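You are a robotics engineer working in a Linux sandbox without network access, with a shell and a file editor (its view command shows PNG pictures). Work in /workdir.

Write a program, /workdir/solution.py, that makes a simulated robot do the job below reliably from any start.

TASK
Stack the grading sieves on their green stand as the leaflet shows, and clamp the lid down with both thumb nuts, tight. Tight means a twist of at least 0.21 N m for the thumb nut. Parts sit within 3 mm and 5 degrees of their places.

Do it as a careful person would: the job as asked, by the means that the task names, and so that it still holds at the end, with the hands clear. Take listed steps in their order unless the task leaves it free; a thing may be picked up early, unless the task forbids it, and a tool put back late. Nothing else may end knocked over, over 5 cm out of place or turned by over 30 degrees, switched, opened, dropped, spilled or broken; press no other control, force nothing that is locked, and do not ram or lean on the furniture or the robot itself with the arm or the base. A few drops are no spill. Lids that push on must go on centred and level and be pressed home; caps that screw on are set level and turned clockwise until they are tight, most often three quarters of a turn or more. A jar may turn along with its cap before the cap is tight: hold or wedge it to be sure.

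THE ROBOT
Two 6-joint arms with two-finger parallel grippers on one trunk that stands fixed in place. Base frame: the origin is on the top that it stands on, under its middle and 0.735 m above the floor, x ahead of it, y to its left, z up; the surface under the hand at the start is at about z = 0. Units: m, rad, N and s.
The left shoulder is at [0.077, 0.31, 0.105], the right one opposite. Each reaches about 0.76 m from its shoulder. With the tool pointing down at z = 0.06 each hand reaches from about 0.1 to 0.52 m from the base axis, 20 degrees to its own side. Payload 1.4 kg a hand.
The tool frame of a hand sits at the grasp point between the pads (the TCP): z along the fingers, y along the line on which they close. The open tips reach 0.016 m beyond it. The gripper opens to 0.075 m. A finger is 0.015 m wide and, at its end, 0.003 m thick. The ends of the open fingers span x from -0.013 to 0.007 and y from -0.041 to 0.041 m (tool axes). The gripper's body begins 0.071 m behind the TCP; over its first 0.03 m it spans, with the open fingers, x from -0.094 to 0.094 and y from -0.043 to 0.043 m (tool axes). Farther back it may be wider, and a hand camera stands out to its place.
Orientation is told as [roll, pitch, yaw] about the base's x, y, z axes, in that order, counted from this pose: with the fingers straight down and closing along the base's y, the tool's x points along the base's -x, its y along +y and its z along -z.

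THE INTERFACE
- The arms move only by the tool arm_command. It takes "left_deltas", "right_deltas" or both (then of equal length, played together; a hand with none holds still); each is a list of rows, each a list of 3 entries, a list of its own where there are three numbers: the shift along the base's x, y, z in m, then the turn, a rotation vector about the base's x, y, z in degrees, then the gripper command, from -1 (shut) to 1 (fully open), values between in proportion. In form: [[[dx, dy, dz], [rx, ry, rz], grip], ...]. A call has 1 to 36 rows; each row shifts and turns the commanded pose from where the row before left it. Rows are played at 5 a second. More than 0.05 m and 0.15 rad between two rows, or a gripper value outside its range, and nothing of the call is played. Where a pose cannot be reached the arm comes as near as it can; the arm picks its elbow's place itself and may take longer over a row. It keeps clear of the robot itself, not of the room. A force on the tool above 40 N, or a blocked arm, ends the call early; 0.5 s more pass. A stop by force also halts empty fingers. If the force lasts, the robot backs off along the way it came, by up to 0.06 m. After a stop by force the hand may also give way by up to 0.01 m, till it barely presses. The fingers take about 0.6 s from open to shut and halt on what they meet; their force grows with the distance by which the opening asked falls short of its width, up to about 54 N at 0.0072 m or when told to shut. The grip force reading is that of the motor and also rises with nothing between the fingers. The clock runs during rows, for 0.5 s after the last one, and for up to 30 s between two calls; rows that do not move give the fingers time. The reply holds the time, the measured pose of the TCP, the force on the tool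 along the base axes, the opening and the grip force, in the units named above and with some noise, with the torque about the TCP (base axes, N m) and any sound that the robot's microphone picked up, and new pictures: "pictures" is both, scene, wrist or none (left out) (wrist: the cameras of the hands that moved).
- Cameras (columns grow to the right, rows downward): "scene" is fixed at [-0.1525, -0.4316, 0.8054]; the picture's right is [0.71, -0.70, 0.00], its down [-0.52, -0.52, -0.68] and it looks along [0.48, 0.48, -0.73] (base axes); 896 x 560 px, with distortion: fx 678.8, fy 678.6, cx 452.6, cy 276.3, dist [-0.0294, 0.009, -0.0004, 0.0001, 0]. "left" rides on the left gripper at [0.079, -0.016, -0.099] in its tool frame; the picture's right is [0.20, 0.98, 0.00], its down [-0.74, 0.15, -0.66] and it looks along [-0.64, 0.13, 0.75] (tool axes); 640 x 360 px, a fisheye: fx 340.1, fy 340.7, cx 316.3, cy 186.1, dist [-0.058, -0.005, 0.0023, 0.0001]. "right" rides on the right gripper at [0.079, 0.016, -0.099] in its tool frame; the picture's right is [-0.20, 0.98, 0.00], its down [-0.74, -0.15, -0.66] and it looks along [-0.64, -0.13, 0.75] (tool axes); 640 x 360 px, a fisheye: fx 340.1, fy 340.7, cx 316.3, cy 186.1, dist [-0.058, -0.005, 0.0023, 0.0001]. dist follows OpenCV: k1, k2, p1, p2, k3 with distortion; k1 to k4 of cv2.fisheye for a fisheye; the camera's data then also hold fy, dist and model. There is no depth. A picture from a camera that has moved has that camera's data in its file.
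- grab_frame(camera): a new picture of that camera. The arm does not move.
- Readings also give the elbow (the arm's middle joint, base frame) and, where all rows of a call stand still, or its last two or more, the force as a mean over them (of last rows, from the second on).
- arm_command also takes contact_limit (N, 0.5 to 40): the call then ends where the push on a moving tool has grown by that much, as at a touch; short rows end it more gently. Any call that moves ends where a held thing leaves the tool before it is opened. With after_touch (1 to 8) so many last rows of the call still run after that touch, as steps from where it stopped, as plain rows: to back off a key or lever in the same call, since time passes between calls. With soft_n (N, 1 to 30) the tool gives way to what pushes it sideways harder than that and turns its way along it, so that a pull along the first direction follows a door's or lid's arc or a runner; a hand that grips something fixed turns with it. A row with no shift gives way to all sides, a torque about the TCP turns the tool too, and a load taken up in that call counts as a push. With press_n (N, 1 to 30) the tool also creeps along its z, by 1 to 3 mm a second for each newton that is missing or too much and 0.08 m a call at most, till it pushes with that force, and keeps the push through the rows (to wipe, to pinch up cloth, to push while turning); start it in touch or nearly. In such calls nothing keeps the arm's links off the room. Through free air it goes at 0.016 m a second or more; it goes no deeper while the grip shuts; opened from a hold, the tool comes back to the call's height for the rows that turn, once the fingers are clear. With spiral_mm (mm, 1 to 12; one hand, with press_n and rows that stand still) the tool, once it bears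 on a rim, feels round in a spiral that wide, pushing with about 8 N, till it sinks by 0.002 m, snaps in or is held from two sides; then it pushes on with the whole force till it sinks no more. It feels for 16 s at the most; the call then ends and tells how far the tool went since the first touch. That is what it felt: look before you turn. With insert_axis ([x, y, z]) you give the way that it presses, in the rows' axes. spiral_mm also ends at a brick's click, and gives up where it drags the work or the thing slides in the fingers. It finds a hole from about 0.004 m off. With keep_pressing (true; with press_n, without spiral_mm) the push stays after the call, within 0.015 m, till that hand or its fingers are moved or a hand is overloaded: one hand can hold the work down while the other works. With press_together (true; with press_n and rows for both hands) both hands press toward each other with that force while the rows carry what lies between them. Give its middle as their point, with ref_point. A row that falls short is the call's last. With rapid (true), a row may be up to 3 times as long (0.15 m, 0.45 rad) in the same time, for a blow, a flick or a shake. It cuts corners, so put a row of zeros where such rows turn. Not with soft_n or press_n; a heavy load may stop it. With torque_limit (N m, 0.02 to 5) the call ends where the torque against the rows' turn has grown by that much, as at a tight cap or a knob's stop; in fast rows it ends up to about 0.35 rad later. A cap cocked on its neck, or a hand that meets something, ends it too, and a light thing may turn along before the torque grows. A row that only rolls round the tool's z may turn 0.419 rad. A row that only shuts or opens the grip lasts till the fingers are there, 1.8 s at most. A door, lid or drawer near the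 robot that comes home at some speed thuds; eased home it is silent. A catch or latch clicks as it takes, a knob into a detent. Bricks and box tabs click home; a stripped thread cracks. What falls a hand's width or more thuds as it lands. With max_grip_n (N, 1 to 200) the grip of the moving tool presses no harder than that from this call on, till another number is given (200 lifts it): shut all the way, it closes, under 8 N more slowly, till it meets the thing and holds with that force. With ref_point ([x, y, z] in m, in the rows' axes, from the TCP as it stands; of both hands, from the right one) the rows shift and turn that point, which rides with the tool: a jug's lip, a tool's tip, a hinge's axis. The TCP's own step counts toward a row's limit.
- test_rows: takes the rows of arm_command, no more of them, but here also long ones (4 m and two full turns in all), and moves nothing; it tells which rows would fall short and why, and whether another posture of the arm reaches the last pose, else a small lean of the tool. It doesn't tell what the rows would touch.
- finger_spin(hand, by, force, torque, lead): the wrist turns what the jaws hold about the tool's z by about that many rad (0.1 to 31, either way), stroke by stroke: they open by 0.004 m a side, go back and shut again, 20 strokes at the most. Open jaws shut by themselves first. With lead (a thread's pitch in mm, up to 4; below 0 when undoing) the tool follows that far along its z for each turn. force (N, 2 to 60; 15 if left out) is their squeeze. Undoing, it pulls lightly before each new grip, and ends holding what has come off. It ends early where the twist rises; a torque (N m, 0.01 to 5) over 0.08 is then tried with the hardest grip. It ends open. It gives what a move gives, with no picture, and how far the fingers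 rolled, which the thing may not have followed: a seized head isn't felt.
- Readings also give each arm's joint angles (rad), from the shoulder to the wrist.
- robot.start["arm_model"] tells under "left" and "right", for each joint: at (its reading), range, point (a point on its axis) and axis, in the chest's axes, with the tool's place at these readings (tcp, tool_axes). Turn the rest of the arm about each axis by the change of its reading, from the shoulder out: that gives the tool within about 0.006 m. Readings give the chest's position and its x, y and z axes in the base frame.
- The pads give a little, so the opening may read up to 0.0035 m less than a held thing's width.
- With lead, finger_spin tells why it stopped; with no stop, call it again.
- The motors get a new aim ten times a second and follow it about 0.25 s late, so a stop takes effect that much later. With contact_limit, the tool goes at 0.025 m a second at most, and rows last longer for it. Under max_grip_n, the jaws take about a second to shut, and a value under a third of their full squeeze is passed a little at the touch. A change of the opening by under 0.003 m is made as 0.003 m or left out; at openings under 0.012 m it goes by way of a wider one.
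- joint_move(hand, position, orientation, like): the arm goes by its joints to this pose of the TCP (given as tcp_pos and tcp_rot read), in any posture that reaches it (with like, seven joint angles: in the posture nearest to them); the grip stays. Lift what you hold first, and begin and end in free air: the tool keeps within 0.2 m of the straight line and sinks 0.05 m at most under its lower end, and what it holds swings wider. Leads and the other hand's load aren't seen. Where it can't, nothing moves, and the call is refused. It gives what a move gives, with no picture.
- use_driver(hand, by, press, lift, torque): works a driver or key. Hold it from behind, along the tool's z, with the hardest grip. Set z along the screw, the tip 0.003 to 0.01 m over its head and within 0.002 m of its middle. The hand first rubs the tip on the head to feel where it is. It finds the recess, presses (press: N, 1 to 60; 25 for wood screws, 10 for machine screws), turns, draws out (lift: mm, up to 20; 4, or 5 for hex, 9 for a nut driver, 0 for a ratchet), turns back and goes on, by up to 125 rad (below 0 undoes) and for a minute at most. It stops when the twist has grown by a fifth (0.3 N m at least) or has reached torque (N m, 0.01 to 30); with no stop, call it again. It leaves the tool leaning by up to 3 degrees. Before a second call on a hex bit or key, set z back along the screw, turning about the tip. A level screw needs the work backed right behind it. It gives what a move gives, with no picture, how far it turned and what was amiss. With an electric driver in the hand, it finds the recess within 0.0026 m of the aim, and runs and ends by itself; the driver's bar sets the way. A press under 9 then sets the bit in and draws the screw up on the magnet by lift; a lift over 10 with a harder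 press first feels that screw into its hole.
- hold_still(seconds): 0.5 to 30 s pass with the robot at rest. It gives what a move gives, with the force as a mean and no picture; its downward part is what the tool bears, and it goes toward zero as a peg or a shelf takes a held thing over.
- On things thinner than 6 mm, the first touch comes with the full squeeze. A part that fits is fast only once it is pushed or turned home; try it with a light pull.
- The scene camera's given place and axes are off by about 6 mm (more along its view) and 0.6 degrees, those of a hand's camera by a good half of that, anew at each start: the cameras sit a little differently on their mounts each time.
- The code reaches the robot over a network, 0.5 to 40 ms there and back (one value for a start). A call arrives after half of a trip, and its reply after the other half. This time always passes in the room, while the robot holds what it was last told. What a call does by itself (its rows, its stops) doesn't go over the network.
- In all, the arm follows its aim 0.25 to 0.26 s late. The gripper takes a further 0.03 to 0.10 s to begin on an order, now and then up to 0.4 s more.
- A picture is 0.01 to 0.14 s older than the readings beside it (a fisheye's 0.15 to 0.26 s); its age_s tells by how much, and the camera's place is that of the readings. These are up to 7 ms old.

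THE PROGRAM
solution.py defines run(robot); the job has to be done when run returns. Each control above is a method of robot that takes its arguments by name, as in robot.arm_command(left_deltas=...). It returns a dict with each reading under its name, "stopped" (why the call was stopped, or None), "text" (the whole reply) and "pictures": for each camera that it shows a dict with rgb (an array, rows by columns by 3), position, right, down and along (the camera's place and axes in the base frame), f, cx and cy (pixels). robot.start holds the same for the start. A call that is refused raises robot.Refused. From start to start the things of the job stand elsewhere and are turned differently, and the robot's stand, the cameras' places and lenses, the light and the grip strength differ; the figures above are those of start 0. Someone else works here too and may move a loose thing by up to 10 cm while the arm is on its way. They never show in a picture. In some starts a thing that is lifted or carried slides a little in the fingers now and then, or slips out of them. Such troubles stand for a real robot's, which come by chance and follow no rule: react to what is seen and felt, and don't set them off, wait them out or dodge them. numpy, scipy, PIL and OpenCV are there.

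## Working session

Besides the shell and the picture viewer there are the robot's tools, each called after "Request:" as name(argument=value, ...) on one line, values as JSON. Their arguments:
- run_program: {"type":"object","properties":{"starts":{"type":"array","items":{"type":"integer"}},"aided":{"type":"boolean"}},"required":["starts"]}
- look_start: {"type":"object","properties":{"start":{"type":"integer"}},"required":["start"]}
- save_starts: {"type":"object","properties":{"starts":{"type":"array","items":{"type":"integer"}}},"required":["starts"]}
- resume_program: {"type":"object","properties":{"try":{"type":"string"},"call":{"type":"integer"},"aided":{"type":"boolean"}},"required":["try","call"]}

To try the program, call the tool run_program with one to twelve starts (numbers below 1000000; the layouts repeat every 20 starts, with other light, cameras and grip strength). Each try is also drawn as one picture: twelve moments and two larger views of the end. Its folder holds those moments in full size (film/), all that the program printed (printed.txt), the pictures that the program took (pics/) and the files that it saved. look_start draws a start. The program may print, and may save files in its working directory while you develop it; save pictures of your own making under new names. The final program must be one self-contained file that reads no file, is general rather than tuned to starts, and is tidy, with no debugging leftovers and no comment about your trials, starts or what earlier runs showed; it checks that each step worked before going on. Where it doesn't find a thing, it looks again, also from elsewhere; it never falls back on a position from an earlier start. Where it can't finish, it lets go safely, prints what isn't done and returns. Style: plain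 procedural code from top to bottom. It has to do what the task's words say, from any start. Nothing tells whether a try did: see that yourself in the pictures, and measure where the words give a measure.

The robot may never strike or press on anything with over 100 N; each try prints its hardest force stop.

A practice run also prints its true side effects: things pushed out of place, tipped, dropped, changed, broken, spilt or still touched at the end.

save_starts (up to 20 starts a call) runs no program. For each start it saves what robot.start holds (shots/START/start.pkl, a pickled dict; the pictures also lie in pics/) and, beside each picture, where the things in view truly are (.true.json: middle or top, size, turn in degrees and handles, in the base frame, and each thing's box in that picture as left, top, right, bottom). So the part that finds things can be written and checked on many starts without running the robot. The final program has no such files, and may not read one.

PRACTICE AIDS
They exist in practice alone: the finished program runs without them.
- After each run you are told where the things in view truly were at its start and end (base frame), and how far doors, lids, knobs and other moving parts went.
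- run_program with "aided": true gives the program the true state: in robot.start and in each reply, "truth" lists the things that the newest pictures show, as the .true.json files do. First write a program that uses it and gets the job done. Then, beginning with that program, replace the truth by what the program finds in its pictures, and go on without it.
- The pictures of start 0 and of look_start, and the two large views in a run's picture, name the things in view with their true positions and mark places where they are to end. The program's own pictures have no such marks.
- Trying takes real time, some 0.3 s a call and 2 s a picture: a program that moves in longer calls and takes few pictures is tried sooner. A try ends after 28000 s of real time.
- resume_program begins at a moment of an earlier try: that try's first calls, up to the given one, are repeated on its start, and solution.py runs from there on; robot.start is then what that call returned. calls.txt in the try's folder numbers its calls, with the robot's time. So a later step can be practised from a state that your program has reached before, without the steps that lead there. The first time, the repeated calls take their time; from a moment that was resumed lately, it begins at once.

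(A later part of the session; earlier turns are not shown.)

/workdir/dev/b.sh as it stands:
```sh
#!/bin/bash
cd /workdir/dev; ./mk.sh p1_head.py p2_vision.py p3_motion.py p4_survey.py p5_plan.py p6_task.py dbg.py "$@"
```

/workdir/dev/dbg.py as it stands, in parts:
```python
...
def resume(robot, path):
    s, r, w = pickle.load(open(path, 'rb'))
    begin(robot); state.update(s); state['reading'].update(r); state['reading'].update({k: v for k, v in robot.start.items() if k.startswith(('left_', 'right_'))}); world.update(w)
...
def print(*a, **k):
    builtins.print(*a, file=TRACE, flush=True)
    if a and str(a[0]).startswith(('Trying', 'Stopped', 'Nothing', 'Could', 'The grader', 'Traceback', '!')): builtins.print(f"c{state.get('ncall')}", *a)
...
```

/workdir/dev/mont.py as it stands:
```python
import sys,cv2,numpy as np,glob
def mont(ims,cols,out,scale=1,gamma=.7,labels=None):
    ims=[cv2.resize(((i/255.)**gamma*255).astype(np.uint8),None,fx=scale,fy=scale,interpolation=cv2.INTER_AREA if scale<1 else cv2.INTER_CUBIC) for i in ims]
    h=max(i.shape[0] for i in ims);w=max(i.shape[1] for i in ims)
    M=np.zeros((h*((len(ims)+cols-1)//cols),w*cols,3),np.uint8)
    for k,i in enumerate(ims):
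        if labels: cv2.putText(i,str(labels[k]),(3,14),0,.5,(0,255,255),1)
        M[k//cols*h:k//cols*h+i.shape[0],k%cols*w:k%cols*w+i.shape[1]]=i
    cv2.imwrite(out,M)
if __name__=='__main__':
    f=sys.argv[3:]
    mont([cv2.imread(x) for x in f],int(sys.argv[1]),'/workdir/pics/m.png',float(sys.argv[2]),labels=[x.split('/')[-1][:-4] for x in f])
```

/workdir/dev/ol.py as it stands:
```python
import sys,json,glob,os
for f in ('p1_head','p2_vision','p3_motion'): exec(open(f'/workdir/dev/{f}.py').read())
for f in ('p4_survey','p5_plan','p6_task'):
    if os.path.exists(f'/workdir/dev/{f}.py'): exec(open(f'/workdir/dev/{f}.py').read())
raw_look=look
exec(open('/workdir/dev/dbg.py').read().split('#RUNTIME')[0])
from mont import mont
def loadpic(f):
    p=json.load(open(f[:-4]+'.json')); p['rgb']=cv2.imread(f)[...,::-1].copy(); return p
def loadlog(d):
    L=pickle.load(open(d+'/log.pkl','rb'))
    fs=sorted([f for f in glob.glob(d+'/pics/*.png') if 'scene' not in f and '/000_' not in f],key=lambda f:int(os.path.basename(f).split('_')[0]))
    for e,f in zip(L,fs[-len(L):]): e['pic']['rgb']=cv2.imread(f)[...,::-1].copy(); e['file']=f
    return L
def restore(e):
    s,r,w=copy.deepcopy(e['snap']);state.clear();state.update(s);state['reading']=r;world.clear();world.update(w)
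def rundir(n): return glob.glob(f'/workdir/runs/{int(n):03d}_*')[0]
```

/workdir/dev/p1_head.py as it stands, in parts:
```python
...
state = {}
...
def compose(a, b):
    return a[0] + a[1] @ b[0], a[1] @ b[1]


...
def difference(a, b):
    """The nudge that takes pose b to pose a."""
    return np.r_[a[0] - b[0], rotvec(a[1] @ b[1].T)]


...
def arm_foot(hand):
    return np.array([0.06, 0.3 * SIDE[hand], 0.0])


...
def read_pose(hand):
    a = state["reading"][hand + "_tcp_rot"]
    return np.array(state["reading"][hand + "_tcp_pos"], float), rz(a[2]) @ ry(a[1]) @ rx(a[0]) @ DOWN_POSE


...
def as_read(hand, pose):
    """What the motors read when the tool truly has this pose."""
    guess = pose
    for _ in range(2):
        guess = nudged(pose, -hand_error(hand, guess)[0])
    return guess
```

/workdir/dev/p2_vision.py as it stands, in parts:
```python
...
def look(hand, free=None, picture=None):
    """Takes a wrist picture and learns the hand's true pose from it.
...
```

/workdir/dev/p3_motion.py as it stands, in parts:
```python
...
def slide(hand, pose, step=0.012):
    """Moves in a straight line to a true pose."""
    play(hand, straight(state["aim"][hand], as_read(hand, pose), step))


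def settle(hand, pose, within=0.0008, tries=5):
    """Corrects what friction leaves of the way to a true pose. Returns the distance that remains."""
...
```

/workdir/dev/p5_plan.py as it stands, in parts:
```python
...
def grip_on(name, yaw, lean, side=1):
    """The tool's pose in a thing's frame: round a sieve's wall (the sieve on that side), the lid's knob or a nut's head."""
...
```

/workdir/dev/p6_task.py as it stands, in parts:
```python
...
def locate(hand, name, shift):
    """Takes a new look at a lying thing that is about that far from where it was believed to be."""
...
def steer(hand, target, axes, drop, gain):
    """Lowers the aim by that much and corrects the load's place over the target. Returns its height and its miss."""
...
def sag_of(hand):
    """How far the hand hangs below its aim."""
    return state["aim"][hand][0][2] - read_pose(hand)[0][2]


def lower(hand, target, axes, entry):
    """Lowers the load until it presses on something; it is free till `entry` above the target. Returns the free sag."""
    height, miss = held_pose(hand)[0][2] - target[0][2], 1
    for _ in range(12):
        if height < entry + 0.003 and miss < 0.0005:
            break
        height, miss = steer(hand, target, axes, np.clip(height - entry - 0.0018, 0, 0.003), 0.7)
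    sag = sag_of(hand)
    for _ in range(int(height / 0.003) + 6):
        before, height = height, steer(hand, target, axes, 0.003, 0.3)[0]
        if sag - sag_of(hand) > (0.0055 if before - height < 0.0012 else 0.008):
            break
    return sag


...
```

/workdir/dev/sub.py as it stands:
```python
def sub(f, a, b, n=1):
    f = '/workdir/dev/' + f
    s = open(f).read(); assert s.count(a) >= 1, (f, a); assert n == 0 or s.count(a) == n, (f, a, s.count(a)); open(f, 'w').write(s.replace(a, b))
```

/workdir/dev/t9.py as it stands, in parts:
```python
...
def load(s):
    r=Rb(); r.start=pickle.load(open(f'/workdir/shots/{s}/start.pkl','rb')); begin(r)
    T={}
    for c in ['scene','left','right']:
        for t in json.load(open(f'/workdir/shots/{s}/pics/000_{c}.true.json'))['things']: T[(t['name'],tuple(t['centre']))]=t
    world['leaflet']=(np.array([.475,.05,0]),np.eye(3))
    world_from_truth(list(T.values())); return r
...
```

```bash
cd /workdir/dev && grep -n -i "offset\|pan" ../runs/027_start337/trace.txt | head -40; cat ../runs/027_start337/printed.txt | head -20; cat dbg.py | head -120
```

```text
3:   sieve pan 0.40 70 [236. 201.   9.]<yaw 0 tilt 0>
4:   sieve pan 0.37 79 [ 263.8 -276.9    9. ]<yaw 0 tilt 0>
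5:   sieve pan 0.58 64 [328.6 366.    9. ]<yaw 0 tilt 0>
6:   sieve pan 0.46 76 [ 225.1 -124.9    9. ]<yaw 0 tilt 0>
7:   sieve pan 0.42 66 [ 375.5 -208.     9. ]<yaw 0 tilt 0>
10:>> find c4 t10.4 pan
13:   sieve pan 0.41 70 [235.9 200.9   9. ]<yaw 0 tilt 0>
14:   sieve pan 0.57 64 [329.  365.6   9. ]<yaw 0 tilt 0>
15:   sieve pan 0.34 74 [186.7  -8.2   9. ]<yaw 0 tilt 0>
16:   sieve pan 0.40 76 [ 224.4 -123.3    9. ]<yaw 0 tilt 0>
21:   sieve pan 0.60 120 [ 225.9 -122.8    9. ]<yaw 0 tilt 0>
33:   sieve pan 0.65 69 [ 227.2 -122.8    9. ]<yaw 0 tilt 0>
34:   sieve pan 0.35 102 [336.6 -92.2   9. ]<yaw 0 tilt 0>
36:   sieve pan 0.33 70 [200.  -61.8   9. ]<yaw 0 tilt 0>
42:>> stack c11 t36.1 pan
43:>> find c11 t36.1 pan
44:   plan pan {rating: 1.04, hand: left, grip: [-41.4  26.4  36.8]<yaw -120 tilt 150>, axes: <yaw -80 tilt 150>}
45:>> pick c11 t36.1 pan
46:   look3 c13 l ok d [ 3.9 -0.9 -1.6] [-0.9  0.1  0.2] sd [1.  1.9 1.1] board:47/0.98 pan:92/0.13 | pan [ 222.5 -122.9    9.1] tilt 0.1
48:Trying again: the pan is not where it was.
50:>> stack c14 t44.3 pan
51:>> find c14 t44.3 pan
53:   sieve pan 0.38 70 [236.  201.2   9. ]<yaw 0 tilt 0>
55:   sieve pan 0.60 64 [328.4 366.3   9. ]<yaw 0 tilt 0>
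56:   sieve pan 0.36 79 [ 265.  -279.7    9. ]<yaw 0 tilt 0>
58:   sieve pan 0.37 74 [182.5  -4.5   9. ]<yaw 0 tilt 0>
59:   sieve pan 0.62 76 [ 277.3 -122.8    9. ]<yaw 0 tilt 0>
60:   plan pan {rating: 1.02, hand: right, grip: [-43.4  22.8  36.5]<yaw 60 tilt 142>, axes: <yaw 70 tilt 142>}
61:>> pick c14 t44.3 pan
62:   look4 c18 r ok d [ 2.2 -0.7 -2.3] [-1.2  0.8 -0.3] sd [0.4 0.4 0.4] board:84/0.89 plate:86/0.88 seat:31/0.90 rods:16/0.94 pan:100/0.88 | pan [ 280.2 -119.5    8.2] tilt 0.8
63:   look5 c21 r ok d [-0.3  1.4 -0.4] [ 0.  -0.1  0.3] sd [0.3 0.7 0.3] board:75/0.71 plate:67/0.76 seat:26/1.00 rods:17/0.82 pan:115/0.83 | pan [ 279.5 -119.3    8.4] tilt 0.5
64:   look6 c26 r ok d [-0.1  0.  -0.4] [-0.  -0.  -0.1] sd [0.3 0.6 0.4] board:70/0.97 plate:59/0.93 seat:16/1.00 rods:14/0.86 pan:90/0.74 | pan [ 274.9 -121.8   61.5] tilt 2.2
65:   look7 c28 r ok d [ 0.4 -3.7 -1. ] [-0.6 -0.1 -0.1] sd [0.3 0.3 0.6] board:67/0.73 plate:61/0.69 seat:17/0.88 rods:63/0.94 tips:6/1.00 pan:89/0.79 | pan [228.2  38.7  54.4] tilt 1.6
66:   look8 c30 r ok d [-2.9  1.7  1.1] [-0.1 -0.1  0. ] sd [0.3 0.1 0.2] board:60/0.82 plate:52/0.73 seat:20/0.95 rods:36/0.94 pan:89/0.83 | pan [327.3  45.4  55.7] tilt 1.6
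68:   look9 c34 r ok d [-0.2 -0.2  0.1] [ 0.  0. -0.] sd [0.2 0.1 0.2] board:51/0.92 plate:55/0.65 seat:20/1.00 rods:32/1.00 pan:89/0.83 | pan [335.8  47.6  43.7] tilt 0.4
69:   offset [0. 0.] 0.00
72:   look10 c42 r ok d [0.2 0.  0.2] [ 0. -0.  0.] sd [0.2 0.1 0.1] board:49/0.96 plate:58/0.53 seat:20/1.00 rods:26/0.92 pan:89/0.84 | pan [336.1  48.9  31.3] tilt 0.8
73:   look11 c46 r ok d [ 0.  -0.3 -0.4] [-0.   0.1 -0. ] sd [0.2 0.1 0.2] board:51/0.92 plate:55/0.65 seat:20/0.95 rods:30/1.00 pan:89/0.78 | pan [335.9  47.2  42.4] tilt 0.5
74:   offset [2.2 0. ] 2.50
77:   look12 c58 r ok d [ 1.  -0.6  0.4] [-0.  -0.1 -0.1] sd [0.2 0.1 0.1] board:48/0.96 plate:56/0.59 seat:20/0.95 rods:28/0.93 pan:89/0.79 | pan [338.8  49.4  34.3] tilt 0.7
c13 Trying again: the pan is not where it was.
c153 Trying again: the pan does not go into its place.
c573 The grader is stacked and both nuts are tight.
c573 ! calls 573 looks 107 real 941 s


import pickle, copy, traceback, time
np.set_printoptions(precision=4, suppress=True, linewidth=200)
LOG = []
_call, _look = call, look
def call(name, **kw):
    r = _call(name, **kw)
    state['ncall'] = state.get('ncall', 0) + (name != 'grab_frame')
    if r.get('truth'): state['truth'] = {**state.get('truth', {}), **{t['name'] + ('' if t['name'] != 'thumb nut' else str(i)): t for i, t in enumerate(r['truth'])}}; state['truth_now'] = r['truth']
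    if r.get('pictures'): state['pic'] = r['pictures']
    if r.get('stopped'): print('   STOP', name, r['stopped'])
    for l in r.get('text', '').split('\n'):
        if 'sound' in l or 'hear' in l or 'out of reach' in l: print('   SOUND', state['ncall'], l)
    if 't' in r: state['t'] = r['t']
    state['reply'] = r
    return r
def snapshot():
    return copy.deepcopy(({k: v for k, v in state.items() if k not in ('robot', 'reading', 'pic', 'reply', 'truth', 'truth_now', 'scene')}, {k: v for k, v in state['reading'].items() if k.startswith(('left_', 'right_'))}, world))
def overlay(cam, pose, edges, solids=(), scale=1.5):
    im = cv2.resize(((cam['rgb'][..., ::-1] / 255.) ** .75 * 255).astype(np.uint8), None, fx=scale, fy=scale, interpolation=cv2.INTER_CUBIC)
    for e in edges.values():
        for u in project(cam, pose, edge_places(pose[0], e)[~hidden(pose[0], edge_places(pose[0], e), solids)]):
            if np.abs(u).max() < 3000: cv2.circle(im, tuple(np.round(((u + .5) * scale - .5) * 16).astype(int)), 10, (0, 255, 0), -1, cv2.LINE_AA, 4)
    return im
def look(hand, free=None, picture=None, **kw):
    picture = picture or still_picture(hand)
    snap = snapshot(); before = true_pose(hand)
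    fit = _look(hand, free, picture, **kw)
    n = len(LOG)
    LOG.append(dict(hand=hand, free=free, kw=kw, pic={**picture, 'rgb': None}, snap=snap, truth=state.get('truth_now'), x=fit['x'], poses=fit['poses'], tool=fit['tool'], seen=fit['seen'], ncall=state.get('ncall')))
    d = difference(fit['tool'], before)
    print(f"   look{n} c{state.get('ncall')} {hand[0]} {'ok' if fit['located'] else 'LOST'} d", np.round(d[:3] * 1e3, 1), np.round(np.degrees(d[3:]), 1), 'sd', np.round(np.sqrt(np.diag(fit['cov'])[:3]) * 1e3, 1), ' '.join(f'{k}:{a}/{b:.2f}' for k, (a, b) in fit['seen'].items() if a), *[f"| {k} {np.round(fit['poses'][k][0] * 1e3, 1)} tilt {tilt_of(fit['poses'][k][1]):.1f}" for k in free or {}])
    cv2.imwrite(f'look{n:03d}.jpg', overlay(fit['cam'], *fit['model'](fit['x'])), [1, 80])
    return fit
def show(hand, tag=''):
    r = state['reading']; p, R = true_pose(hand); d = difference(read_pose(hand), state['aim'][hand])
    print(tag, 'c%s' % state.get('ncall'), 'p', np.round(p * 1e3, 1), 'lag', np.round(d[:3] * 1e3, 1), np.round(np.degrees(d[3:]), 1), 'F', r[hand + '_contact_force'], 'T', r[hand + '_wrist_torque'], 'open', r[hand + '_opening'], r[hand + '_finger_force'])
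NAMES = {'catch pan': 'pan', 'fine sieve': 'fine', 'medium sieve': 'medium', 'coarse sieve': 'coarse', 'clamp lid': 'lid'}
def world_from_truth(truth):
    n = 0
    for t in truth:
        c, a = np.array(t['centre']), np.radians(t['yaw'])
        if t['name'] in NAMES: world['things'][NAMES[t['name']]] = (at_height(c, t['foot_top_z'][0]), rz(a))
        elif t['name'] == 'thumb nut': world['things'][f'nut{n}'] = (at_height(c, t['foot_top_z'][0]), np.eye(3)); n += 1
        elif t['name'] == 'sieve leaflet': world['leaflet'] = (at_height(c, 0) - [.0965, 0, 0], rz(a + np.pi / 2))
        else: world['stand' if 'stand' in t['name'] else 'board'] = (at_height(c, 0), rz(a + np.pi / 2))
def tell(*names):
    r = call('grab_frame', camera='scene')
    for t in r.get('truth', []):
        if any(n in t['name'] for n in names): print('   TRUE', t['name'], t['centre'], 'yaw', t['yaw'], 'tilt', t['tilt'], t['foot_top_z'])
def save():
    pickle.dump(LOG, open('log.pkl', 'wb')); pickle.dump(snapshot(), open('end.pkl', 'wb'))

def resume(robot, path):
    s, r, w = pickle.load(open(path, 'rb'))
    begin(robot); state.update(s); state['reading'].update(r); state['reading'].update({k: v for k, v in robot.start.items() if k.startswith(('left_', 'right_'))}); world.update(w)
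def note(*a):
    def f(v):
        if isinstance(v, dict): return '{' + ', '.join(f'{k}: {f(x)}' for k, x in v.items()) + '}'
        if isinstance(v, tuple) and len(v) == 2 and np.shape(v[1]) == (3, 3): return f"{np.round(v[0] * 1e3, 1)}" + f(v[1])
        if np.shape(v) == (3, 3): return f"<yaw {yaw_of(v * np.sign(v[2, 2])):.0f} tilt {tilt_of(v):.0f}>"
        return f'{v:.2f}' if isinstance(v, float) else str(v)
    print('  ', *map(f, a))
#RUNTIME
import builtins
TRACE = open('trace.txt', 'w')
def print(*a, **k):
    builtins.print(*a, file=TRACE, flush=True)
    if a and str(a[0]).startswith(('Trying', 'Stopped', 'Nothing', 'Could', 'The grader', 'Traceback', '!')): builtins.print(f"c{state.get('ncall')}", *a)
def traced(fn, after=False):
    def g(*a, **k):
        if not after: print('>>', fn.__name__, f"c{state.get('ncall')} t{state.get('t')}", *[x for x in a if isinstance(x, (str, int))])
        r = fn(*a, **k)
        if after: show(a[0], '     ' + fn.__name__)
        return r
    return g
for _n in ('find', 'pick', 'insert', 'put_down', 'stack', 'start_nut', 'run_down', 'tighten', 'recover', 'study_nut', 'look_at'): globals()[_n] = traced(globals()[_n])
for _n in ('lower',): globals()[_n] = traced(globals()[_n], True)
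_steer = steer
def steer(*a):
    r = _steer(*a); state.setdefault('steps', []).append('%.1f/%.1f/%.1f' % (r[0] * 1e3, r[1] * 1e3, sag_of(a[0]) * 1e3)); return r
_lower = lower
def lower(*a):
    state['steps'] = []
    r = _lower(*a); print('        h/miss/sag', *state['steps']); return r
_run = run
def run(robot):
    t = time.time()
    try: _run(robot)
    except Exception: print(traceback.format_exc())
    print('! calls', state.get('ncall'), 'looks', len(LOG), 'real %.0f s' % (time.time() - t))
    save()
```

```bash
cd /workdir/dev && sed -n 66,140p ../runs/027_start337/trace.txt | cut -c1-260
```

```text
   look8 c30 r ok d [-2.9  1.7  1.1] [-0.1 -0.1  0. ] sd [0.3 0.1 0.2] board:60/0.82 plate:52/0.73 seat:20/0.95 rods:36/0.94 pan:89/0.83 | pan [327.3  45.4  55.7] tilt 1.6
>> insert c30 t78.6 right
   look9 c34 r ok d [-0.2 -0.2  0.1] [ 0.  0. -0.] sd [0.2 0.1 0.2] board:51/0.92 plate:55/0.65 seat:20/1.00 rods:32/1.00 pan:89/0.83 | pan [335.8  47.6  43.7] tilt 0.4
   offset [0. 0.] 0.00
     lower c41 p [289.4  61.8  66. ] lag [-4.7 -3.   2.3] [-0.5  0.8  0.3] F [-1.0, -0.2, 3.0] T [-0.1, -0.23, -0.16] open 0.0038 57.0
        h/miss/sag 16.2/1.6/3.3 12.0/1.1/4.5 10.5/0.5/3.0 7.1/0.2/3.4 4.6/0.5/2.9 4.3/0.4/0.2 3.8/0.5/-2.3
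   look10 c42 r ok d [0.2 0.  0.2] [ 0. -0.  0.] sd [0.2 0.1 0.1] board:49/0.96 plate:58/0.53 seat:20/1.00 rods:26/0.92 pan:89/0.84 | pan [336.1  48.9  31.3] tilt 0.8
   look11 c46 r ok d [ 0.  -0.3 -0.4] [-0.   0.1 -0. ] sd [0.2 0.1 0.2] board:51/0.92 plate:55/0.65 seat:20/0.95 rods:30/1.00 pan:89/0.78 | pan [335.9  47.2  42.4] tilt 0.5
   offset [2.2 0. ] 2.50
     lower c57 p [291.2  63.6  68. ] lag [-3.5 -3.   3.3] [-0.8  0.8  0.1] F [-1.1, -1.5, 4.4] T [-0.01, -0.17, -0.15] open 0.0038 55.9
        h/miss/sag 15.6/2.3/7.1 14.2/0.9/5.9 12.7/2.5/4.5 10.2/1.0/4.0 7.8/0.5/4.1 7.6/0.6/4.3 7.6/0.6/4.3 7.7/0.3/4.3 7.3/0.2/1.7 7.1/0.4/-1.0 6.4/0.3/-3.3
   look12 c58 r ok d [ 1.  -0.6  0.4] [-0.  -0.1 -0.1] sd [0.2 0.1 0.1] board:48/0.96 plate:56/0.59 seat:20/0.95 rods:28/0.93 pan:89/0.79 | pan [338.8  49.4  34.3] tilt 0.7
   look13 c62 r ok d [ 0.2 -0.3 -0.7] [ 0.  0. -0.] sd [0.2 0.1 0.2] board:51/0.92 plate:55/0.65 seat:20/1.00 rods:31/1.00 pan:89/0.76 | pan [336.1  48.2  43.3] tilt 0.4
   offset [1.1 0. ] 0.50
     lower c77 p [290.9  62.8  66.2] lag [-6.6 -8.5  2.5] [-1.9  1.7 -0.8] F [-3.4, -3.4, 4.9] T [-0.01, -0.23, -0.21] open 0.0038 56.2
        h/miss/sag 17.0/0.5/7.0 16.7/1.7/4.4 14.9/1.1/3.5 11.8/0.5/3.4 9.3/0.8/3.2 7.9/0.7/3.2 5.3/1.5/5.6 5.2/1.4/5.6 5.4/1.3/5.5 5.3/1.3/5.5 5.7/1.1/5.2 5.3/1.2/5.5 4.8/1.3/3.0 4.5/1.1/0.2 4.3/0.9/-2.5
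   look14 c78 r ok d [-0.8  0.5  0.8] [-0.  0.  0.] sd [0.2 0.1 0.1] board:47/0.94 plate:58/0.66 seat:20/0.95 rods:28/1.00 pan:89/0.80 | pan [336.2  48.8  32. ] tilt 0.1
   look15 c82 r ok d [-0.7  0.6 -0.2] [ 0.  -0.   0.1] sd [0.2 0.1 0.2] board:52/0.90 plate:53/0.64 seat:20/0.95 rods:32/0.97 pan:89/0.80 | pan [336.2  49.9  45.6] tilt 0.1
   offset [3.3 0. ] 2.10
     lower c90 p [292.2  64.7  69.1] lag [-4.9 -2.2  3. ] [-0.8  0.8 -0.4] F [-0.7, -0.1, 4.0] T [0.03, -0.07, -0.09] open 0.0038 56.2
        h/miss/sag 19.1/1.5/4.5 17.8/0.3/2.8 13.9/0.4/3.8 11.1/0.2/3.6 9.4/0.5/2.3 7.7/0.2/2.5 7.5/0.3/-0.3 7.2/0.4/-3.0
   look16 c91 r ok d [ 0.  -0.3  0.2] [-0.   0.   0.1] sd [0.2 0.1 0.1] board:49/0.94 plate:56/0.59 seat:20/0.90 rods:28/0.96 pan:89/0.80 | pan [338.6  51.   34.6] tilt 0.4
   look17 c95 r ok d [ 0.7 -0.3 -0.5] [-0.  -0.  -0.1] sd [0.2 0.1 0.2] board:51/0.92 plate:55/0.62 seat:20/1.00 rods:32/1.00 pan:89/0.80 | pan [336.6  46.8  42.4] tilt 0.6
   offset [-1.1  0. ] -0.40
     lower c103 p [289.1  62.3  66.1] lag [-3.2 -2.3  0.6] [-0.8  0.7 -0. ] F [-0.2, -0.1, 2.1] T [-0.01, -0.08, -0.06] open 0.0038 56.2
        h/miss/sag 16.2/2.4/6.9 12.8/0.9/7.4 9.6/0.7/7.8 9.0/0.2/6.6 8.6/0.4/4.0 6.6/1.2/3.0 5.1/1.5/1.6 4.3/1.3/-0.6
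   look18 c104 r ok d [ 0.3 -0.3 -0. ] [ 0.  0. -0.] sd [0.2 0.1 0.1] board:49/0.96 plate:59/0.58 seat:20/0.95 rods:28/0.96 pan:89/0.85 | pan [336.2  48.9  31.4] tilt 0.9
   look19 c108 r ok d [-0.3  0.3  0.1] [-0. -0. -0.] sd [0.2 0.1 0.2] board:52/0.90 plate:55/0.64 seat:20/0.85 rods:32/0.97 pan:89/0.73 | pan [335.4  48.8  43.8] tilt 0.5
   offset [2.2 1.1] 2.10
     lower c116 p [291.4  64.7  69. ] lag [-2.5 -3.4  2.6] [-0.7  0.9 -0.1] F [-1.1, -1.2, 2.9] T [-0.02, -0.04, -0.08] open 0.0038 56.2
        h/miss/sag 17.1/2.1/6.3 17.3/2.8/3.6 14.4/0.9/3.5 11.0/0.9/3.9 9.2/0.4/2.8 7.7/0.3/2.9 7.5/0.4/0.1 7.2/0.5/-2.6
   look20 c117 r ok d [ 0.3 -0.2  0.3] [ 0. -0.  0.] sd [0.2 0.1 0.1] board:49/0.96 plate:56/0.64 seat:20/0.95 rods:28/1.00 pan:88/0.80 | pan [335.4  50.2  34.9] tilt 0.3
   look21 c121 r ok d [-1.1  0.5 -0.5] [-0.   0.   0.1] sd [0.2 0.1 0.2] board:52/0.90 plate:53/0.64 seat:20/1.00 rods:32/0.94 pan:88/0.82 | pan [333.8  49.3  43.7] tilt 0.4
   offset [-2.2  0. ] -0.40
     lower c130 p [294.4  64.   68.4] lag [-0.2  1.1  3.1] [ 0.1 -0.1 -0.1] F [0.5, 0.3, 0.6] T [-0.05, -0.02, -0.04] open 0.0038 56.3
        h/miss/sag 17.4/2.9/7.3 14.2/0.5/7.6 12.4/1.0/6.5 9.6/0.2/6.4 9.0/0.7/5.1 8.1/0.2/4.8 7.6/2.7/2.6 7.7/4.2/-0.3 7.5/4.8/-3.1
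   look22 c131 r ok d [ 0.7 -0.3  0. ] [-0.  -0.1 -0.1] sd [0.2 0.1 0.1] board:50/0.96 plate:56/0.59 seat:20/0.95 rods:28/1.00 pan:88/0.80 | pan [339.1  50.2  34.7] tilt 1.8
   look23 c134 r ok d [ 0.9 -0.6  0.5] [ 0.  0. -0.] sd [0.2 0.1 0.2] board:53/0.91 plate:52/0.67 seat:20/1.00 rods:32/0.97 pan:87/0.79 | pan [335.8  46.8  44.5] tilt 0.6
   offset [-3.3  0. ] -2.50
     lower c140 p [291.6  61.1  68.5] lag [-2.8 -3.   1.4] [-1.1  0.7 -0.2] F [-0.3, 0.3, 3.2] T [-0.11, -0.16, -0.12] open 0.0038 55.9
        h/miss/sag 15.1/1.8/5.5 11.7/0.5/5.9 8.7/0.2/6.0 8.4/0.5/3.4 8.0/0.7/0.8 7.3/0.7/-1.4
   look24 c141 r ok d [-0.4  0.2 -0.1] [ 0.  0. -0.] sd [0.2 0.1 0.1] board:50/0.96 plate:56/0.55 seat:20/0.90 rods:28/0.89 pan:87/0.80 | pan [334.5  47.   34.3] tilt 0.7
   look25 c145 r ok d [-1.2  1.   0. ] [-0.  -0.   0.1] sd [0.2 0.1 0.2] board:52/0.92 plate:53/0.62 seat:20/1.00 rods:31/0.90 pan:87/0.78 | pan [333.9  48.8  43.6] tilt 0.9
   offset [-2.2  1.1] -2.50
     lower c152 p [289.8  62.2  67.2] lag [-6.6 -2.7  0.2] [-0.9  1.5  0.4] F [-0.1, -0.4, 1.8] T [-0.03, -0.08, -0.09] open 0.0036 56.5
        h/miss/sag 16.3/3.9/4.3 11.4/0.7/6.4 8.3/0.6/6.6 8.0/0.5/6.4 7.2/0.3/4.2 6.5/1.0/2.0 5.8/1.1/-0.2
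   look26 c153 r ok d [ 0.1 -0.4 -0. ] [ 0.1  0.  -0. ] sd [0.2 0.1 0.1] board:48/0.96 plate:59/0.59 seat:20/0.95 rods:28/1.00 pan:87/0.75 | pan [333.1  48.1  32.7] tilt 0.5
Trying again: the pan does not go into its place.
>> recover c153 t199.2
>> put_down c154 t201.1 right
   look27 c156 r ok d [-0.1  0.   0.8] [-0.  -0.4  0.2] sd [0.4 0.3 0.8] board:71/0.87 plate:37/0.81 rods:44/0.75 tips:24/1.00 pan:87/0.69 | pan [203.  -14.5  68.8] tilt 0.7
     lower c163 p [167.3  10.9  46.7] lag [-1.8  0.9  5.4] [-0.1  0.2  0.2] F [0.0, -0.1, 4.2] T [-0.26, 0.09, 0.0] open 0.0036 55.8
        h/miss/sag 9.3/1.6/2.7 6.9/0.2/2.0 5.9/0.1/1.0 3.1/0.6/0.8 3.3/3.8/-2.4 3.3/3.8/-5.4
>> stack c165 t216.0 pan
>> find c165 t216.0 pan
   plan pan {rating: 1.11, hand: right, grip: [-36.1 -33.2  36.8]<yaw 130 tilt 150>, axes: <yaw 80 tilt 150>}
>> pick c165 t216.0 pan
   look28 c167 r ok d [ 0.9 -2.4  0.1] [-2.3  0.4  0.6] sd [0.3 0.8 0.4] board:76/0.87 plate:55/0.98 seat:25/1.00 rods:40/0.97 tips:18/1.00 pan:103/0.85 | pan [214.   -7.3   8.5] tilt 0.9
   look29 c170 r ok d [ 0.5  0.  -0.3] [-0.   0.1 -0. ] sd [0.2 0.6 0.2] board:63/0.92 plate:64/0.89 seat:25/1.00 rods:39/0.97 tips:2/1.00 pan:114/0.86 | pan [213.5  -6.9   8.2] tilt 0.6
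   look30 c175 r ok d [ 0.7 -0.5 -0.2] [ 0.   0.1 -0.1] sd [0.2 0.6 0.3] board:48/0.58 plate:58/0.97 seat:26/1.00 rods:40/0.97 tips:21/1.00 pan:88/0.88 | pan [210.8 -10.   65. ] tilt 0.0
   look31 c178 r ok d [-0.7  0.5 -0.3] [-0.  -0.2  0.3] sd [0.3 0.3 0.4] board:74/0.84 plate:60/0.67 seat:25/0.92 rods:40/0.78 pan:88/0.84 | pan [226.5  45.2  56.7] tilt 1.4
   look32 c180 r ok d [-0.7 -0.1  1.1] [-0.  -0.1 -0.1] sd [0.3 0.2 0.3] board:66/0.95 plate:48/0.92 seat:20/0.85 rods:38/0.89 pan:88/0.84 | pan [330.6  44.5  58.3] tilt 1.3
>> insert c180 t240.9 right
   look33 c184 r ok d [-0.1 -0.3 -0.2] [-0. -0.  0.] sd [0.2 0.1 0.2] board:65/0.80 plate:51/0.80 seat:20/0.80 rods:32/0.84 pan:88/0.80 | pan [334.9  47.2  43.3] tilt 0.4
   offset [0. 0.] 0.00
     lower c201 p [286.7  52.5  61.5] lag [-9.3 -5.9  7.2] [-1.1  1.8 -0.4] F [-0.8, -0.4, 5.5] T [-0.33, 0.06, -0.15] open 0.0032 56.1
        h/miss/sag 15.5/0.8/1.2 12.1/0.8/1.6 11.0/1.5/-0.2 5.8/0.6/2.0 5.9/0.6/1.9 5.7/0.6/2.1 6.1/0.7/1.6 6.0/1.0/1.7 6.0/0.8/1.7 5.9/0.8/1.8 5.7/0.8/2.0 5.8/0.8/1.9 5.5/0.9/-0.8 4.7/0.9/-3.0 3.2/1.7/-4.5 -0.0/1.7/-4.3 -0.0/1.5/-7.2
   look34 c202 r ok d [-0.6 -0.4  0.5] [ 0.1 -0.   0.1] sd [0.2 0.1 0.2] board:57/0.91 plate:57/0.68 seat:20/0.45 rods:28/0.89 pan:88/0.86 | pan [335.2  48.7  27.5] tilt 0.6
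   look35 c206 r ok d [ 1.4  0.2 -0.5] [ 0.1  0.1 -0.1] sd [0.2 0.1 0.2] board:75/0.89 plate:41/0.88 seat:13/0.92 rods:38/0.92 pan:106/0.92 | pan [336.2  48.7  27.3] tilt 0.6
>> stack c206 t267.1 fine
>> find c206 t267.1 fine
   plan fine {rating: 1.12, hand: left, grip: [-26.4 -41.4  36.8]<yaw -30 tilt 150>, axes: <yaw -90 tilt 150>}
>> pick c206 t267.1 fine
   look36 c209 l ok d [1.  1.9 3.9] [-0.4 -0.6 -0. ] sd [0.8 1.  0.5] board:53/0.79 plate:62/0.56 seat:20/0.50 rods:74/0.96 tips:39/1.00 pan:109/0.94 fine:86/0.88 | fine [352.6 398.6   9.2] tilt 0.1
   look37 c212 l ok d [ 0.4 -1.9 -0.5] [-0.  -0.   0.1] sd [0.5 0.4 0.3] board:38/0.89 plate:37/0.81 seat:20/0.35 rods:73/0.97 tips:33/0.97 pan:99/0.90 fine:140/0.91 | fine [352.9 397.    8.8] tilt 0.2
```

```bash
cd /workdir && grep -h -B3 "h/miss/sag" runs/025_start10[0-3]/trace.txt | grep -v "^--" | grep "h/miss\|look" | cut -c1-220 | sed 's/ok d.*|/|/' | head -70
```

```text
   look7 c29 r | pan [385.5  81.6  42.2] tilt 0.2
        h/miss/sag 13.3/1.1/4.0 11.5/1.0/2.8 8.6/1.2/2.7 7.2/0.4/3.3 4.9/0.4/2.6 3.9/0.6/0.5 -0.4/0.6/1.8 -0.5/0.5/-1.1 -0.4/0.7/-4.1
   look15 c62 l | fine [385.8  82.5  80.4] tilt 0.3
        h/miss/sag 17.1/1.7/4.3 13.2/1.2/5.2 9.9/1.0/5.3 9.8/1.1/5.3 9.8/1.0/5.3 10.4/0.5/4.8 10.5/1.3/4.3 10.4/2.0/3.8 9.1/1.9/4.4 8.3/0.6/5.1 8.4/0.6/5.0 8.1/0.4/5.4 6.1/0.3/4.3 5.5/0.9/2.0 2.2/0.8/2.2 0.9/0.9/0.5 0.7/
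   look23 c108 r | medium [384.7  83.8 115.7] tilt 0.1
        h/miss/sag 15.7/0.5/8.8 14.0/0.9/7.7 9.5/0.2/9.1 6.7/0.4/8.8 4.9/0.4/7.6 2.6/0.7/6.9 0.7/1.0/5.8 0.2/1.1/3.3
   look31 c141 l | coarse [384.5  82.6 147.6] tilt 0.4
        h/miss/sag 18.1/0.8/6.3 14.1/0.6/7.2 12.2/1.0/6.2 8.2/0.7/7.7 8.1/0.2/7.8 6.5/0.8/6.4 3.5/0.7/6.4 1.0/0.7/5.8 -0.2/0.6/4.0 -0.2/0.5/1.0
   look39 c177 l | lid [385.   81.9 192.3] tilt 1.0
        h/miss/sag 25.2/0.9/13.3 21.6/0.8/13.8 22.6/1.0/12.7 21.5/1.5/12.8 21.1/0.6/13.2 21.1/0.6/13.2 21.1/0.6/13.2 21.4/0.9/12.8 21.0/0.7/13.2 20.9/0.6/13.3 20.9/0.5/13.3 18.4/0.8/12.8 15.0/0.4/13.2 11.9/1.2/13.3 9.6/0
   look47 c222 l | first nut [384.9  12.  210. ] tilt 0.7
        h/miss/sag 18.5/0.5/3.8 13.5/0.6/5.9 12.1/0.5/4.2 6.8/0.3/6.5 6.5/1.0/3.7 6.3/1.0/0.8
   look49 c232 l | first nut [383.3  12.5 205. ] tilt 0.4
        h/miss/sag 15.7/1.5/1.9 8.7/0.9/5.8 8.6/0.9/5.5 7.6/0.4/6.1 4.8/0.8/5.9 2.1/0.4/5.5 0.4/0.5/4.2 0.2/0.1/1.3 -0.1/0.4/-1.5
   look65 c299 l | second nut [384.9 152.9 205. ] tilt 0.2
        h/miss/sag 15.4/0.6/3.8 11.2/0.3/5.0 8.1/0.9/5.3 7.9/0.8/5.5 8.7/0.5/4.7 8.8/0.4/4.2 7.8/0.2/2.2 7.7/0.2/-0.8 7.3/0.2/-3.5
   look67 c312 l | second nut [385.4 152.6 206.5] tilt 0.2
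        h/miss/sag 15.9/0.7/3.6 13.8/0.9/2.7 8.9/0.7/4.7 8.6/1.3/4.3 8.5/0.5/4.1 8.1/0.8/4.3 8.2/0.6/4.2 8.1/0.5/4.3 5.9/0.2/3.4 3.5/0.4/2.9 1.6/0.4/1.7 1.5/0.6/-1.2
   look17 c62 l | pan [338.7 143.6  43.4] tilt 0.2
        h/miss/sag 15.3/1.1/1.8 11.8/0.1/2.3 9.6/0.5/1.7 8.0/0.4/1.4 5.1/0.7/1.1 2.7/1.4/0.4 0.5/1.6/-0.5 0.4/1.5/-3.4 0.2/1.5/-6.2
   look25 c94 l | fine [337.4 144.   78.9] tilt 0.9
        h/miss/sag 17.6/2.3/1.9 14.3/0.4/1.9 11.9/0.3/1.3 9.4/0.9/1.6 8.5/1.0/2.7 8.4/0.9/2.8 8.7/0.6/2.6 8.7/0.9/2.6 8.7/0.3/2.6 8.5/1.8/0.0 4.7/0.4/0.7 1.9/1.0/0.6 0.6/0.2/-1.1 0.5/0.5/-4.0
   look33 c134 l | medium [340.3 144.5 114.7] tilt 0.5
        h/miss/sag 17.2/1.0/0.2 14.7/0.4/-0.3 12.9/1.5/-1.7 7.5/0.5/1.1 4.9/1.1/0.5 2.6/0.9/-0.1 0.6/1.3/-1.2 0.3/1.2/-4.0 -0.1/1.2/-6.8
   look42 c171 l | coarse [339.3 143.  148.5] tilt 0.2
        h/miss/sag 16.8/1.3/2.5 13.5/0.6/2.9 10.5/0.4/2.9 7.5/0.3/2.9 4.8/0.6/2.7 2.3/0.7/2.1 0.4/0.7/0.8 0.5/0.4/-2.4 0.3/0.6/-5.4
   look50 c209 l | lid [338.1 143.5 192.5] tilt 0.4
        h/miss/sag 28.8/1.1/5.1 24.7/0.3/6.3 23.3/0.0/4.7 20.9/0.5/5.4 20.8/0.2/5.5 18.4/0.9/5.0 16.3/0.8/4.1 11.7/0.4/5.7 9.5/0.3/5.0 6.0/0.5/5.5 3.3/0.2/5.2 0.7/0.7/4.9 0.2/0.8/2.4 -0.8/0.8/0.4 -0.6/1.2/-2.7
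   look57 c244 l | first nut [271.7 28
        h/miss/sag 15.4/0.1/-3.5 10.6/0.7/-1.7 7.3/0.7/-1.4 4.9/0.7/-1.5 4.9/0.6/-1.6 4.3/0.4/-1.2 2.9/0.3/-2.8 0.0/0.5/-2.9 -0.3/1.1/-5.6 -0.5/1.4/-8.4
   look64 c280 l | first nut [339.3  73.1 205.9] ti
        h/miss/sag 15.5/1.3/0.6 13.4/1.4/-0.3 9.6/0.5/0.5 7.5/0.6/1.4 7.5/0.6/1.4 7.9/0.3/1.0 5.5/0.9/0.4 3.0/0.3/-0.0 0.7/0.4/-0.7 0.6/0.4/-3.6 0.5/0.5/-6.4
   look80 c346 l | second nut [338.  212.4 206.3] tilt 0.1
        h/miss/sag 15.2/0.3/-0.5 12.2/0.6/-0.6 9.2/0.5/-0.6 8.8/1.0/-1.2 7.5/0.3/-0.4 7.5/0.2/-3.3 7.3/0.1/-6.1
   look82 c357 l | second nut [337.7 212.8 205.6] tilt 0.4
        h/miss/sag 15.9/0.3/-0.6 13.2/0.5/-0.9 10.6/0.5/-1.3 7.6/0.9/-0.6 7.9/1.2/-0.9 7.6/0.5/-0.6 7.6/0.5/-0.6 7.6/0.8/-0.6 7.8/0.7/-0.8 8.3/0.9/-1.3 8.3/0.9/-1.3 8.3/0.5/-1.3 6.3/0.3/-2.3 3.4/0.0/-2.4 1.1/0.5/-3.1 1.0
   look14 c59 l | pan [344.4  48.7  43.7] tilt 0.1
        h/miss/sag 15.1/0.9/2.3 9.8/1.4/4.4 9.6/0.9/2.8 8.3/0.2/2.2 5.7/0.3/1.8 3.5/1.0/0.9 3.1/1.0/-1.7 2.5/1.3/-4.1
   look22 c93 l | fine [345.5  48.8  79.3] tilt 0.4
        h/miss/sag 15.4/0.2/3.8 12.3/0.5/3.9 11.4/1.0/2.5 9.1/0.6/3.0 8.4/0.7/3.9 8.5/0.4/3.8 6.7/0.5/2.7 4.8/0.5/1.8 2.2/0.6/1.3 0.7/0.2/-0.2 1.0/0.3/-3.2
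   look30 c129 r | medium [345.2  49.2 115.2] tilt 0.2
        h/miss/sag 18.4/1.1/2.1 12.4/0.9/4.9 10.0/0.6/4.6 9.7/0.8/4.7 9.3/0.4/5.1 5.3/0.7/6.0 2.9/0.2/5.4 0.7/0.8/4.6 0.5/0.7/1.8 0.4/0.8/-1.1
   look38 c164 l | coarse [344.1  49.6 147.8] tilt 0.2
        h/miss/sag 16.5/0.5/4.7 13.9/1.0/4.3 12.1/0.4/3.2 9.0/0.2/4.0 5.8/0.4/4.0 2.9/0.1/3.9 0.2/0.6/3.6 0.2/0.4/0.6 0.3/0.4/-2.4
   look46 c200 r | lid [343.1  47.5 193.6] tilt 0.6
        h/miss/sag 29.3/0.6/11.1 25.1/0.7/12.3 22.8/0.6/11.5 21.2/0.8/11.7 21.3/0.4/11.6 18.3/0.3/11.6 14.6/0.5/12.3 12.1/0.4/11.7 9.2/0.6/11.6 6.0/0.1/11.7 5.7/0.3/9.0 1.5/0.5/10.2 1.5/0.2/7.2 1.7/0.2/3.8
   look58 c256 r | first 
        h/miss/sag 16.8/0.2/2.9 13.0/0.8/3.6 10.9/0.5/2.7 8.1/0.3/2.8 7.9/0.8/-0.1 7.7/0.8/-3.0
   look60 c266 r | first 
        h/miss/sag 14.2/1.0/2.8 10.6/0.4/3.3 7.7/0.8/3.8 7.7/0.3/3.8 4.6/0.5/3.8 3.1/0.3/2.2 1.6/0.1/0.7 1.4/0.5/-2.2
   look77 c329 l | second nut [342.9 119.3 204.2] tilt 0.4
        h/miss/sag 15.1/0.2/2.2 12.1/1.1/2.3 10.9/0.5/0.5 6.8/0.8/2.1 7.0/0.6/1.9 6.9/0.5/2.0 2.4/1.0/3.6 1.0/1.0/2.0 1.1/0.5/-1.1 0.8/0.4/-3.8
   look5 c24 l | pan [336.  199.3  42.6] tilt 2.0
        h/miss/sag 14.1/1.2/1.5 10.8/0.6/2.2 9.7/0.7/0.6 7.1/0.5/1.3 7.1/0.5/1.3 7.1/0.5/1.3 4.8/0.7/0.8 2.5/0.5/0.0 0.5/0.8/-1.0 0.5/0.8/-3.9 0.4/0.7/-6.8
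   look13 c57 l | fine [338.8 201.9  80.7] tilt 0.3
        h/miss/sag 16.5/0.9/1.2 13.0/0.4/1.7 11.2/0.2/0.5 9.5/0.4/1.0 7.5/0.8/-0.0 4.3/0.5/0.1 1.7/0.8/-0.2 -0.3/0.5/-1.2 -0.3/0.7/-4.1 -0.2/0.8/-7.0
   look21 c91 l | medium [337.2 201.6 114. ] tilt 0.4
        h/miss/sag 16.4/0.7/1.9 13.4/0.6/2.4 10.0/0.3/2.7 7.6/0.0/2.1 4.4/0.2/2.1 1.7/0.2/1.8 0.0/0.4/0.4 0.2/0.4/-2.6 0.2/0.2/-5.5
   look29 c122 l | coarse [337.8 200.2 148.2] tilt 0.4
        h/miss/sag 16.2/0.9/2.8 13.6/0.6/2.5 10.5/0.1/2.6 7.6/0.7/2.5 5.0/0.7/2.1 2.0/0.4/2.1 1.4/0.4/-0.2 1.5/0.4/-3.2
   look37 c158 l | lid [337.7 200.2 193.2] tilt 0.4
        h/miss/sag 28.1/0.2/5.6 24.9/0.8/5.7 22.1/0.2/5.5 18.4/0.7/6.2 15.6/0.6/6.0 12.5/0.7/6.1 9.5/0.7/6.1 7.8/0.9/4.8 6.0/0.8/3.6 2.5/0.8/4.1 1.3/1.1/2.3 1.4/1.1/-0.8
   look45 c193 l | first nut [337.1 12
        h/miss/sag 12.7/0.4/2.2 9.7/0.4/2.3 9.0/0.3/1.6 6.3/0.5/1.3 5.5/0.4/-0.8 5.5/0.4/-3.6 5.3/0.6/-6.4
   look47 c204 l | first nut [337.8 130.4
        h/miss/sag 17.7/1.5/-1.1 13.5/0.2/0.1 9.6/1.1/1.0 7.3/0.5/2.0 7.3/0.5/2.0 7.8/1.3/1.6 6.6/0.8/2.8 6.6/0.8/2.8 6.6/0.8/2.8 7.6/0.8/1.8 7.6/0.6/1.8 8.0/0.4/1.4 5.4/0.4/1.0 5.0/0.5/-1.6 -0.1/1.0/0.5 -0.1/1.1/-2.4 -0
   look62 c271 l | second nut [337.1 269.4 205.7] tilt 0.3
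        h/miss/sag 15.2/0.7/2.2 13.2/1.1/1.2 10.5/0.5/1.0 7.8/0.5/1.5 7.8/0.4/1.5 4.6/0.5/1.7 1.6/0.6/1.6 0.8/0.5/-0.5 0.6/0.1/-3.3 0.5/0.2/-6.1
```

```bash
cd /workdir && for s in 332 326; do grep -B4 -A1 "met something" runs/027_start$s/trace.txt | cut -c1-220; cat runs/027_start$s/printed.txt; done; head -5 runs/027_start332/calls.txt | cut -c1-300; ls runs/027_start332 | grep -v look
```

```text
   plan medium {rating: 1.11, hand: left, grip: [-45.3  18.8  36.8]<yaw -110 tilt 150>, axes: <yaw -50 tilt 150>}
>> pick c94 t149.8 medium
   look20 c97 l ok d [-0.1  1.1 -3.2] [ 0.4 -0.2 -0.2] sd [1.2 1.5 1.4] board:23/1.00 medium:133/0.75 | medium [ 273.7 -204.2    9.2] tilt 0.7
   look21 c103 l ok d [-1.3 -0.2 -0.6] [ 0.  -0.1 -0.1] sd [0.9 1.1 0.9] board:25/0.96 medium:143/0.89 | medium [ 274.3 -203.     9.9] tilt 0.7
Trying again: the hand met something on its way to the medium.
>> recover c109 t171.2
c52 Trying again: the fine is not where it was.
c109 Trying again: the hand met something on its way to the medium.
c420 The grader is stacked and both nuts are tight.
c420 ! calls 420 looks 83 real 737 s
   plan lid {rating: 0.94, hand: left, grip: [ 1.   1.2 34.2]<yaw -130 tilt 142>, axes: <yaw -41 tilt 142>}
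>> pick c154 t237.2 lid
   look34 c156 l ok d [0.9 0.1 3.2] [-0.1 -0.4  0.1] sd [0.8 0.9 0.4] board:49/0.96 plate:10/1.00 lid:125/0.95 | lid [ 457.6 -113.6    8.9] tilt 0.5
   look35 c159 l ok d [0.8 0.1 0.5] [-0.1 -0.1  0. ] sd [0.7 0.5 0.3] board:47/0.96 plate:17/1.00 lid:198/0.93 | lid [ 457.  -113.5    9.2] tilt 0.5
Trying again: the hand met something on its way to the lid.
>> recover c165 t252.4
c8 Trying again: the pan is not where it was.
c165 Trying again: the hand met something on its way to the lid.
c446 The grader is stacked and both nuts are tight.
c446 ! calls 446 looks 83 real 766 s
1 2.0 s arm_command
2 4.6 s arm_command
3 6.6 s arm_command
4 9.7 s arm_command
5 13.7 s grab_frame
calls.txt
end.pkl
film
film.png
log.pkl
pics
printed.txt
solution.py
trace.txt
```

```bash
cd /workdir/dev && python3 - <<'E'
exec(open('/workdir/dev/ol.py').read())
for d,ns in (('027_start332',(20,21)),('027_start326',(34,35))):
    L=pickle.load(open(f'/workdir/runs/{d}/log.pkl','rb'))
    for n in ns:
        restore(L[n]); h=L[n]['hand']
        print(d,n,np.round(difference(state['aim'][h],read_pose(h))*1e3,1))
import glob
rows=[]
for d in sorted(glob.glob('/workdir/runs/02[57]_*')):
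    try: L=pickle.load(open(d+'/log.pkl','rb'))
    except Exception: continue
    for e in L:
        restore(e); h=e['hand']
        if state['held'][h] is None:
            p=read_pose(h)
            rows.append(np.r_[np.linalg.norm((p[0]-arm_foot(h))[:2]),difference(state['aim'][h],p)])
rows=np.array(rows)
for lo in np.arange(0.15,0.65,0.05):
    m=(rows[:,0]>=lo)&(rows[:,0]<lo+.05)
    if m.sum(): print('%.2f'%lo,m.sum(),'z mean %.1f sd %.1f max %.1f'%(rows[m,3].mean()*1e3,rows[m,3].std()*1e3,rows[m,3].max()*1e3),'norm max %.1f'%(np.linalg.norm(rows[m,1:4],axis=1).max()*1e3))
E
```

```text
027_start332 20 [ 0.6  0.  -0.1  4.7  3.   1.2]
027_start332 21 [ 2.4  0.8  2.2 -2.2  6.2 -1.5]
027_start326 34 [-1.  -2.9 -1.2 -2.7 -2.2  4.4]
027_start326 35 [-2.1 -2.4 -3.6  7.6 -1.2  4.2]
0.15 71 z mean -0.7 sd 1.1 max 2.0 norm max 8.0
0.20 80 z mean -1.2 sd 1.1 max 1.1 norm max 7.7
0.25 203 z mean -0.0 sd 1.6 max 3.3 norm max 8.0
0.30 203 z mean -0.2 sd 1.6 max 5.5 norm max 5.7
0.35 290 z mean -0.3 sd 1.7 max 7.1 norm max 8.6
0.40 222 z mean -0.4 sd 1.8 max 5.4 norm max 5.9
0.45 55 z mean -0.9 sd 2.7 max 5.4 norm max 5.9
0.50 37 z mean -0.6 sd 2.5 max 6.1 norm max 6.1
0.55 23 z mean -0.8 sd 2.9 max 5.7 norm max 5.9
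```

```bash
cd /workdir/dev && python3 - <<'E'
from sub import sub
sub('p6_task.py','''    for _ in range(int(height / 0.003) + 6):
        before, height = height, steer(hand, target, axes, 0.003, 0.3)[0]
        if sag - sag_of(hand) > (0.0055 if before - height < 0.0012 else 0.008):
            break
''','''    for _ in range(int(height / 0.003) + 7):
        part_way_in = 0.002 < steer(hand, target, axes, 0.003, 0.3)[0] < entry - 0.001
        if sag - sag_of(hand) > (0.009 if part_way_in else 0.0055):
            break
''')
import pickle
L=pickle.load(open('/workdir/runs/027_start332/log.pkl','rb'))
pickle.dump(L[21]['snap'],open('/workdir/dev/s332.pkl','wb'))
open('x332.py','w').write('''
def run(robot):
    resume(robot, '/workdir/dev/s332.pkl')
    hand, name = 'left', 'medium'
    grip = grip_on(name, -110, 30, 1)
    if np.abs(grip[0] * 1e3 - [-45.3, 18.8, 36.8]).max() > 1: grip = grip_on(name, -110, 30, -1)
    builtins.print(grip[0])
    tool = compose(locate(hand, name, 0.002), grip)
    slide(hand, tool, 0.008)
    for i in range(10):
        builtins.print(np.round(difference(as_read(hand, tool), read_pose(hand)) * 1e3, 1), np.round(difference(state['aim'][hand], read_pose(hand)) * 1e3, 1), state['reading'][hand + '_contact_force'], np.round(state['reading'][hand + '_joint angles'], 3))
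        settle(hand, tool, 0.0008, 1)
    look(hand, {name: [0.002] * 3 + [0.02, 0.02, 0]})
''')
E
./b.sh x332.py; sed -n 100,112p ../runs/027_start332/calls.txt
```

```text
100 135.8 s arm_command
101 136.7 s arm_command
102 137.7 s arm_command
103 138.6 s arm_command
104 139.5 s arm_command
105 140.4 s arm_command
106 141.3 s arm_command
107 142.3 s arm_command
108 143.2 s arm_command
109 144.1 s arm_command
110 145.0 s arm_command
111 146.0 s hold_still
112 146.1 s grab_frame
```

```bash
cd /workdir/dev && grep -n grab_frame ../runs/027_start332/calls.txt | sed -n 20,30p; awk '$2>158 && $2<173' ../runs/027_start332/calls.txt
```

```text
99:99 134.7 s grab_frame
112:112 146.1 s grab_frame
116:116 149.8 s grab_frame
120:120 159.1 s grab_frame
127:127 165.1 s grab_frame
136:136 173.5 s grab_frame
140:140 177.9 s grab_frame
144:144 182.7 s grab_frame
150:150 187.8 s grab_frame
160:160 197.5 s grab_frame
163:163 204.5 s grab_frame
119 159.1 s hold_still
120 159.1 s grab_frame
121 160.4 s arm_command
122 161.3 s arm_command
123 162.2 s arm_command
124 163.1 s arm_command
125 164.1 s arm_command
126 165.1 s hold_still
127 165.1 s grab_frame
128 166.6 s arm_command
129 167.5 s arm_command
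130 168.4 s arm_command
131 169.4 s arm_command
132 170.3 s arm_command
133 171.2 s arm_command
134 172.1 s arm_command
```

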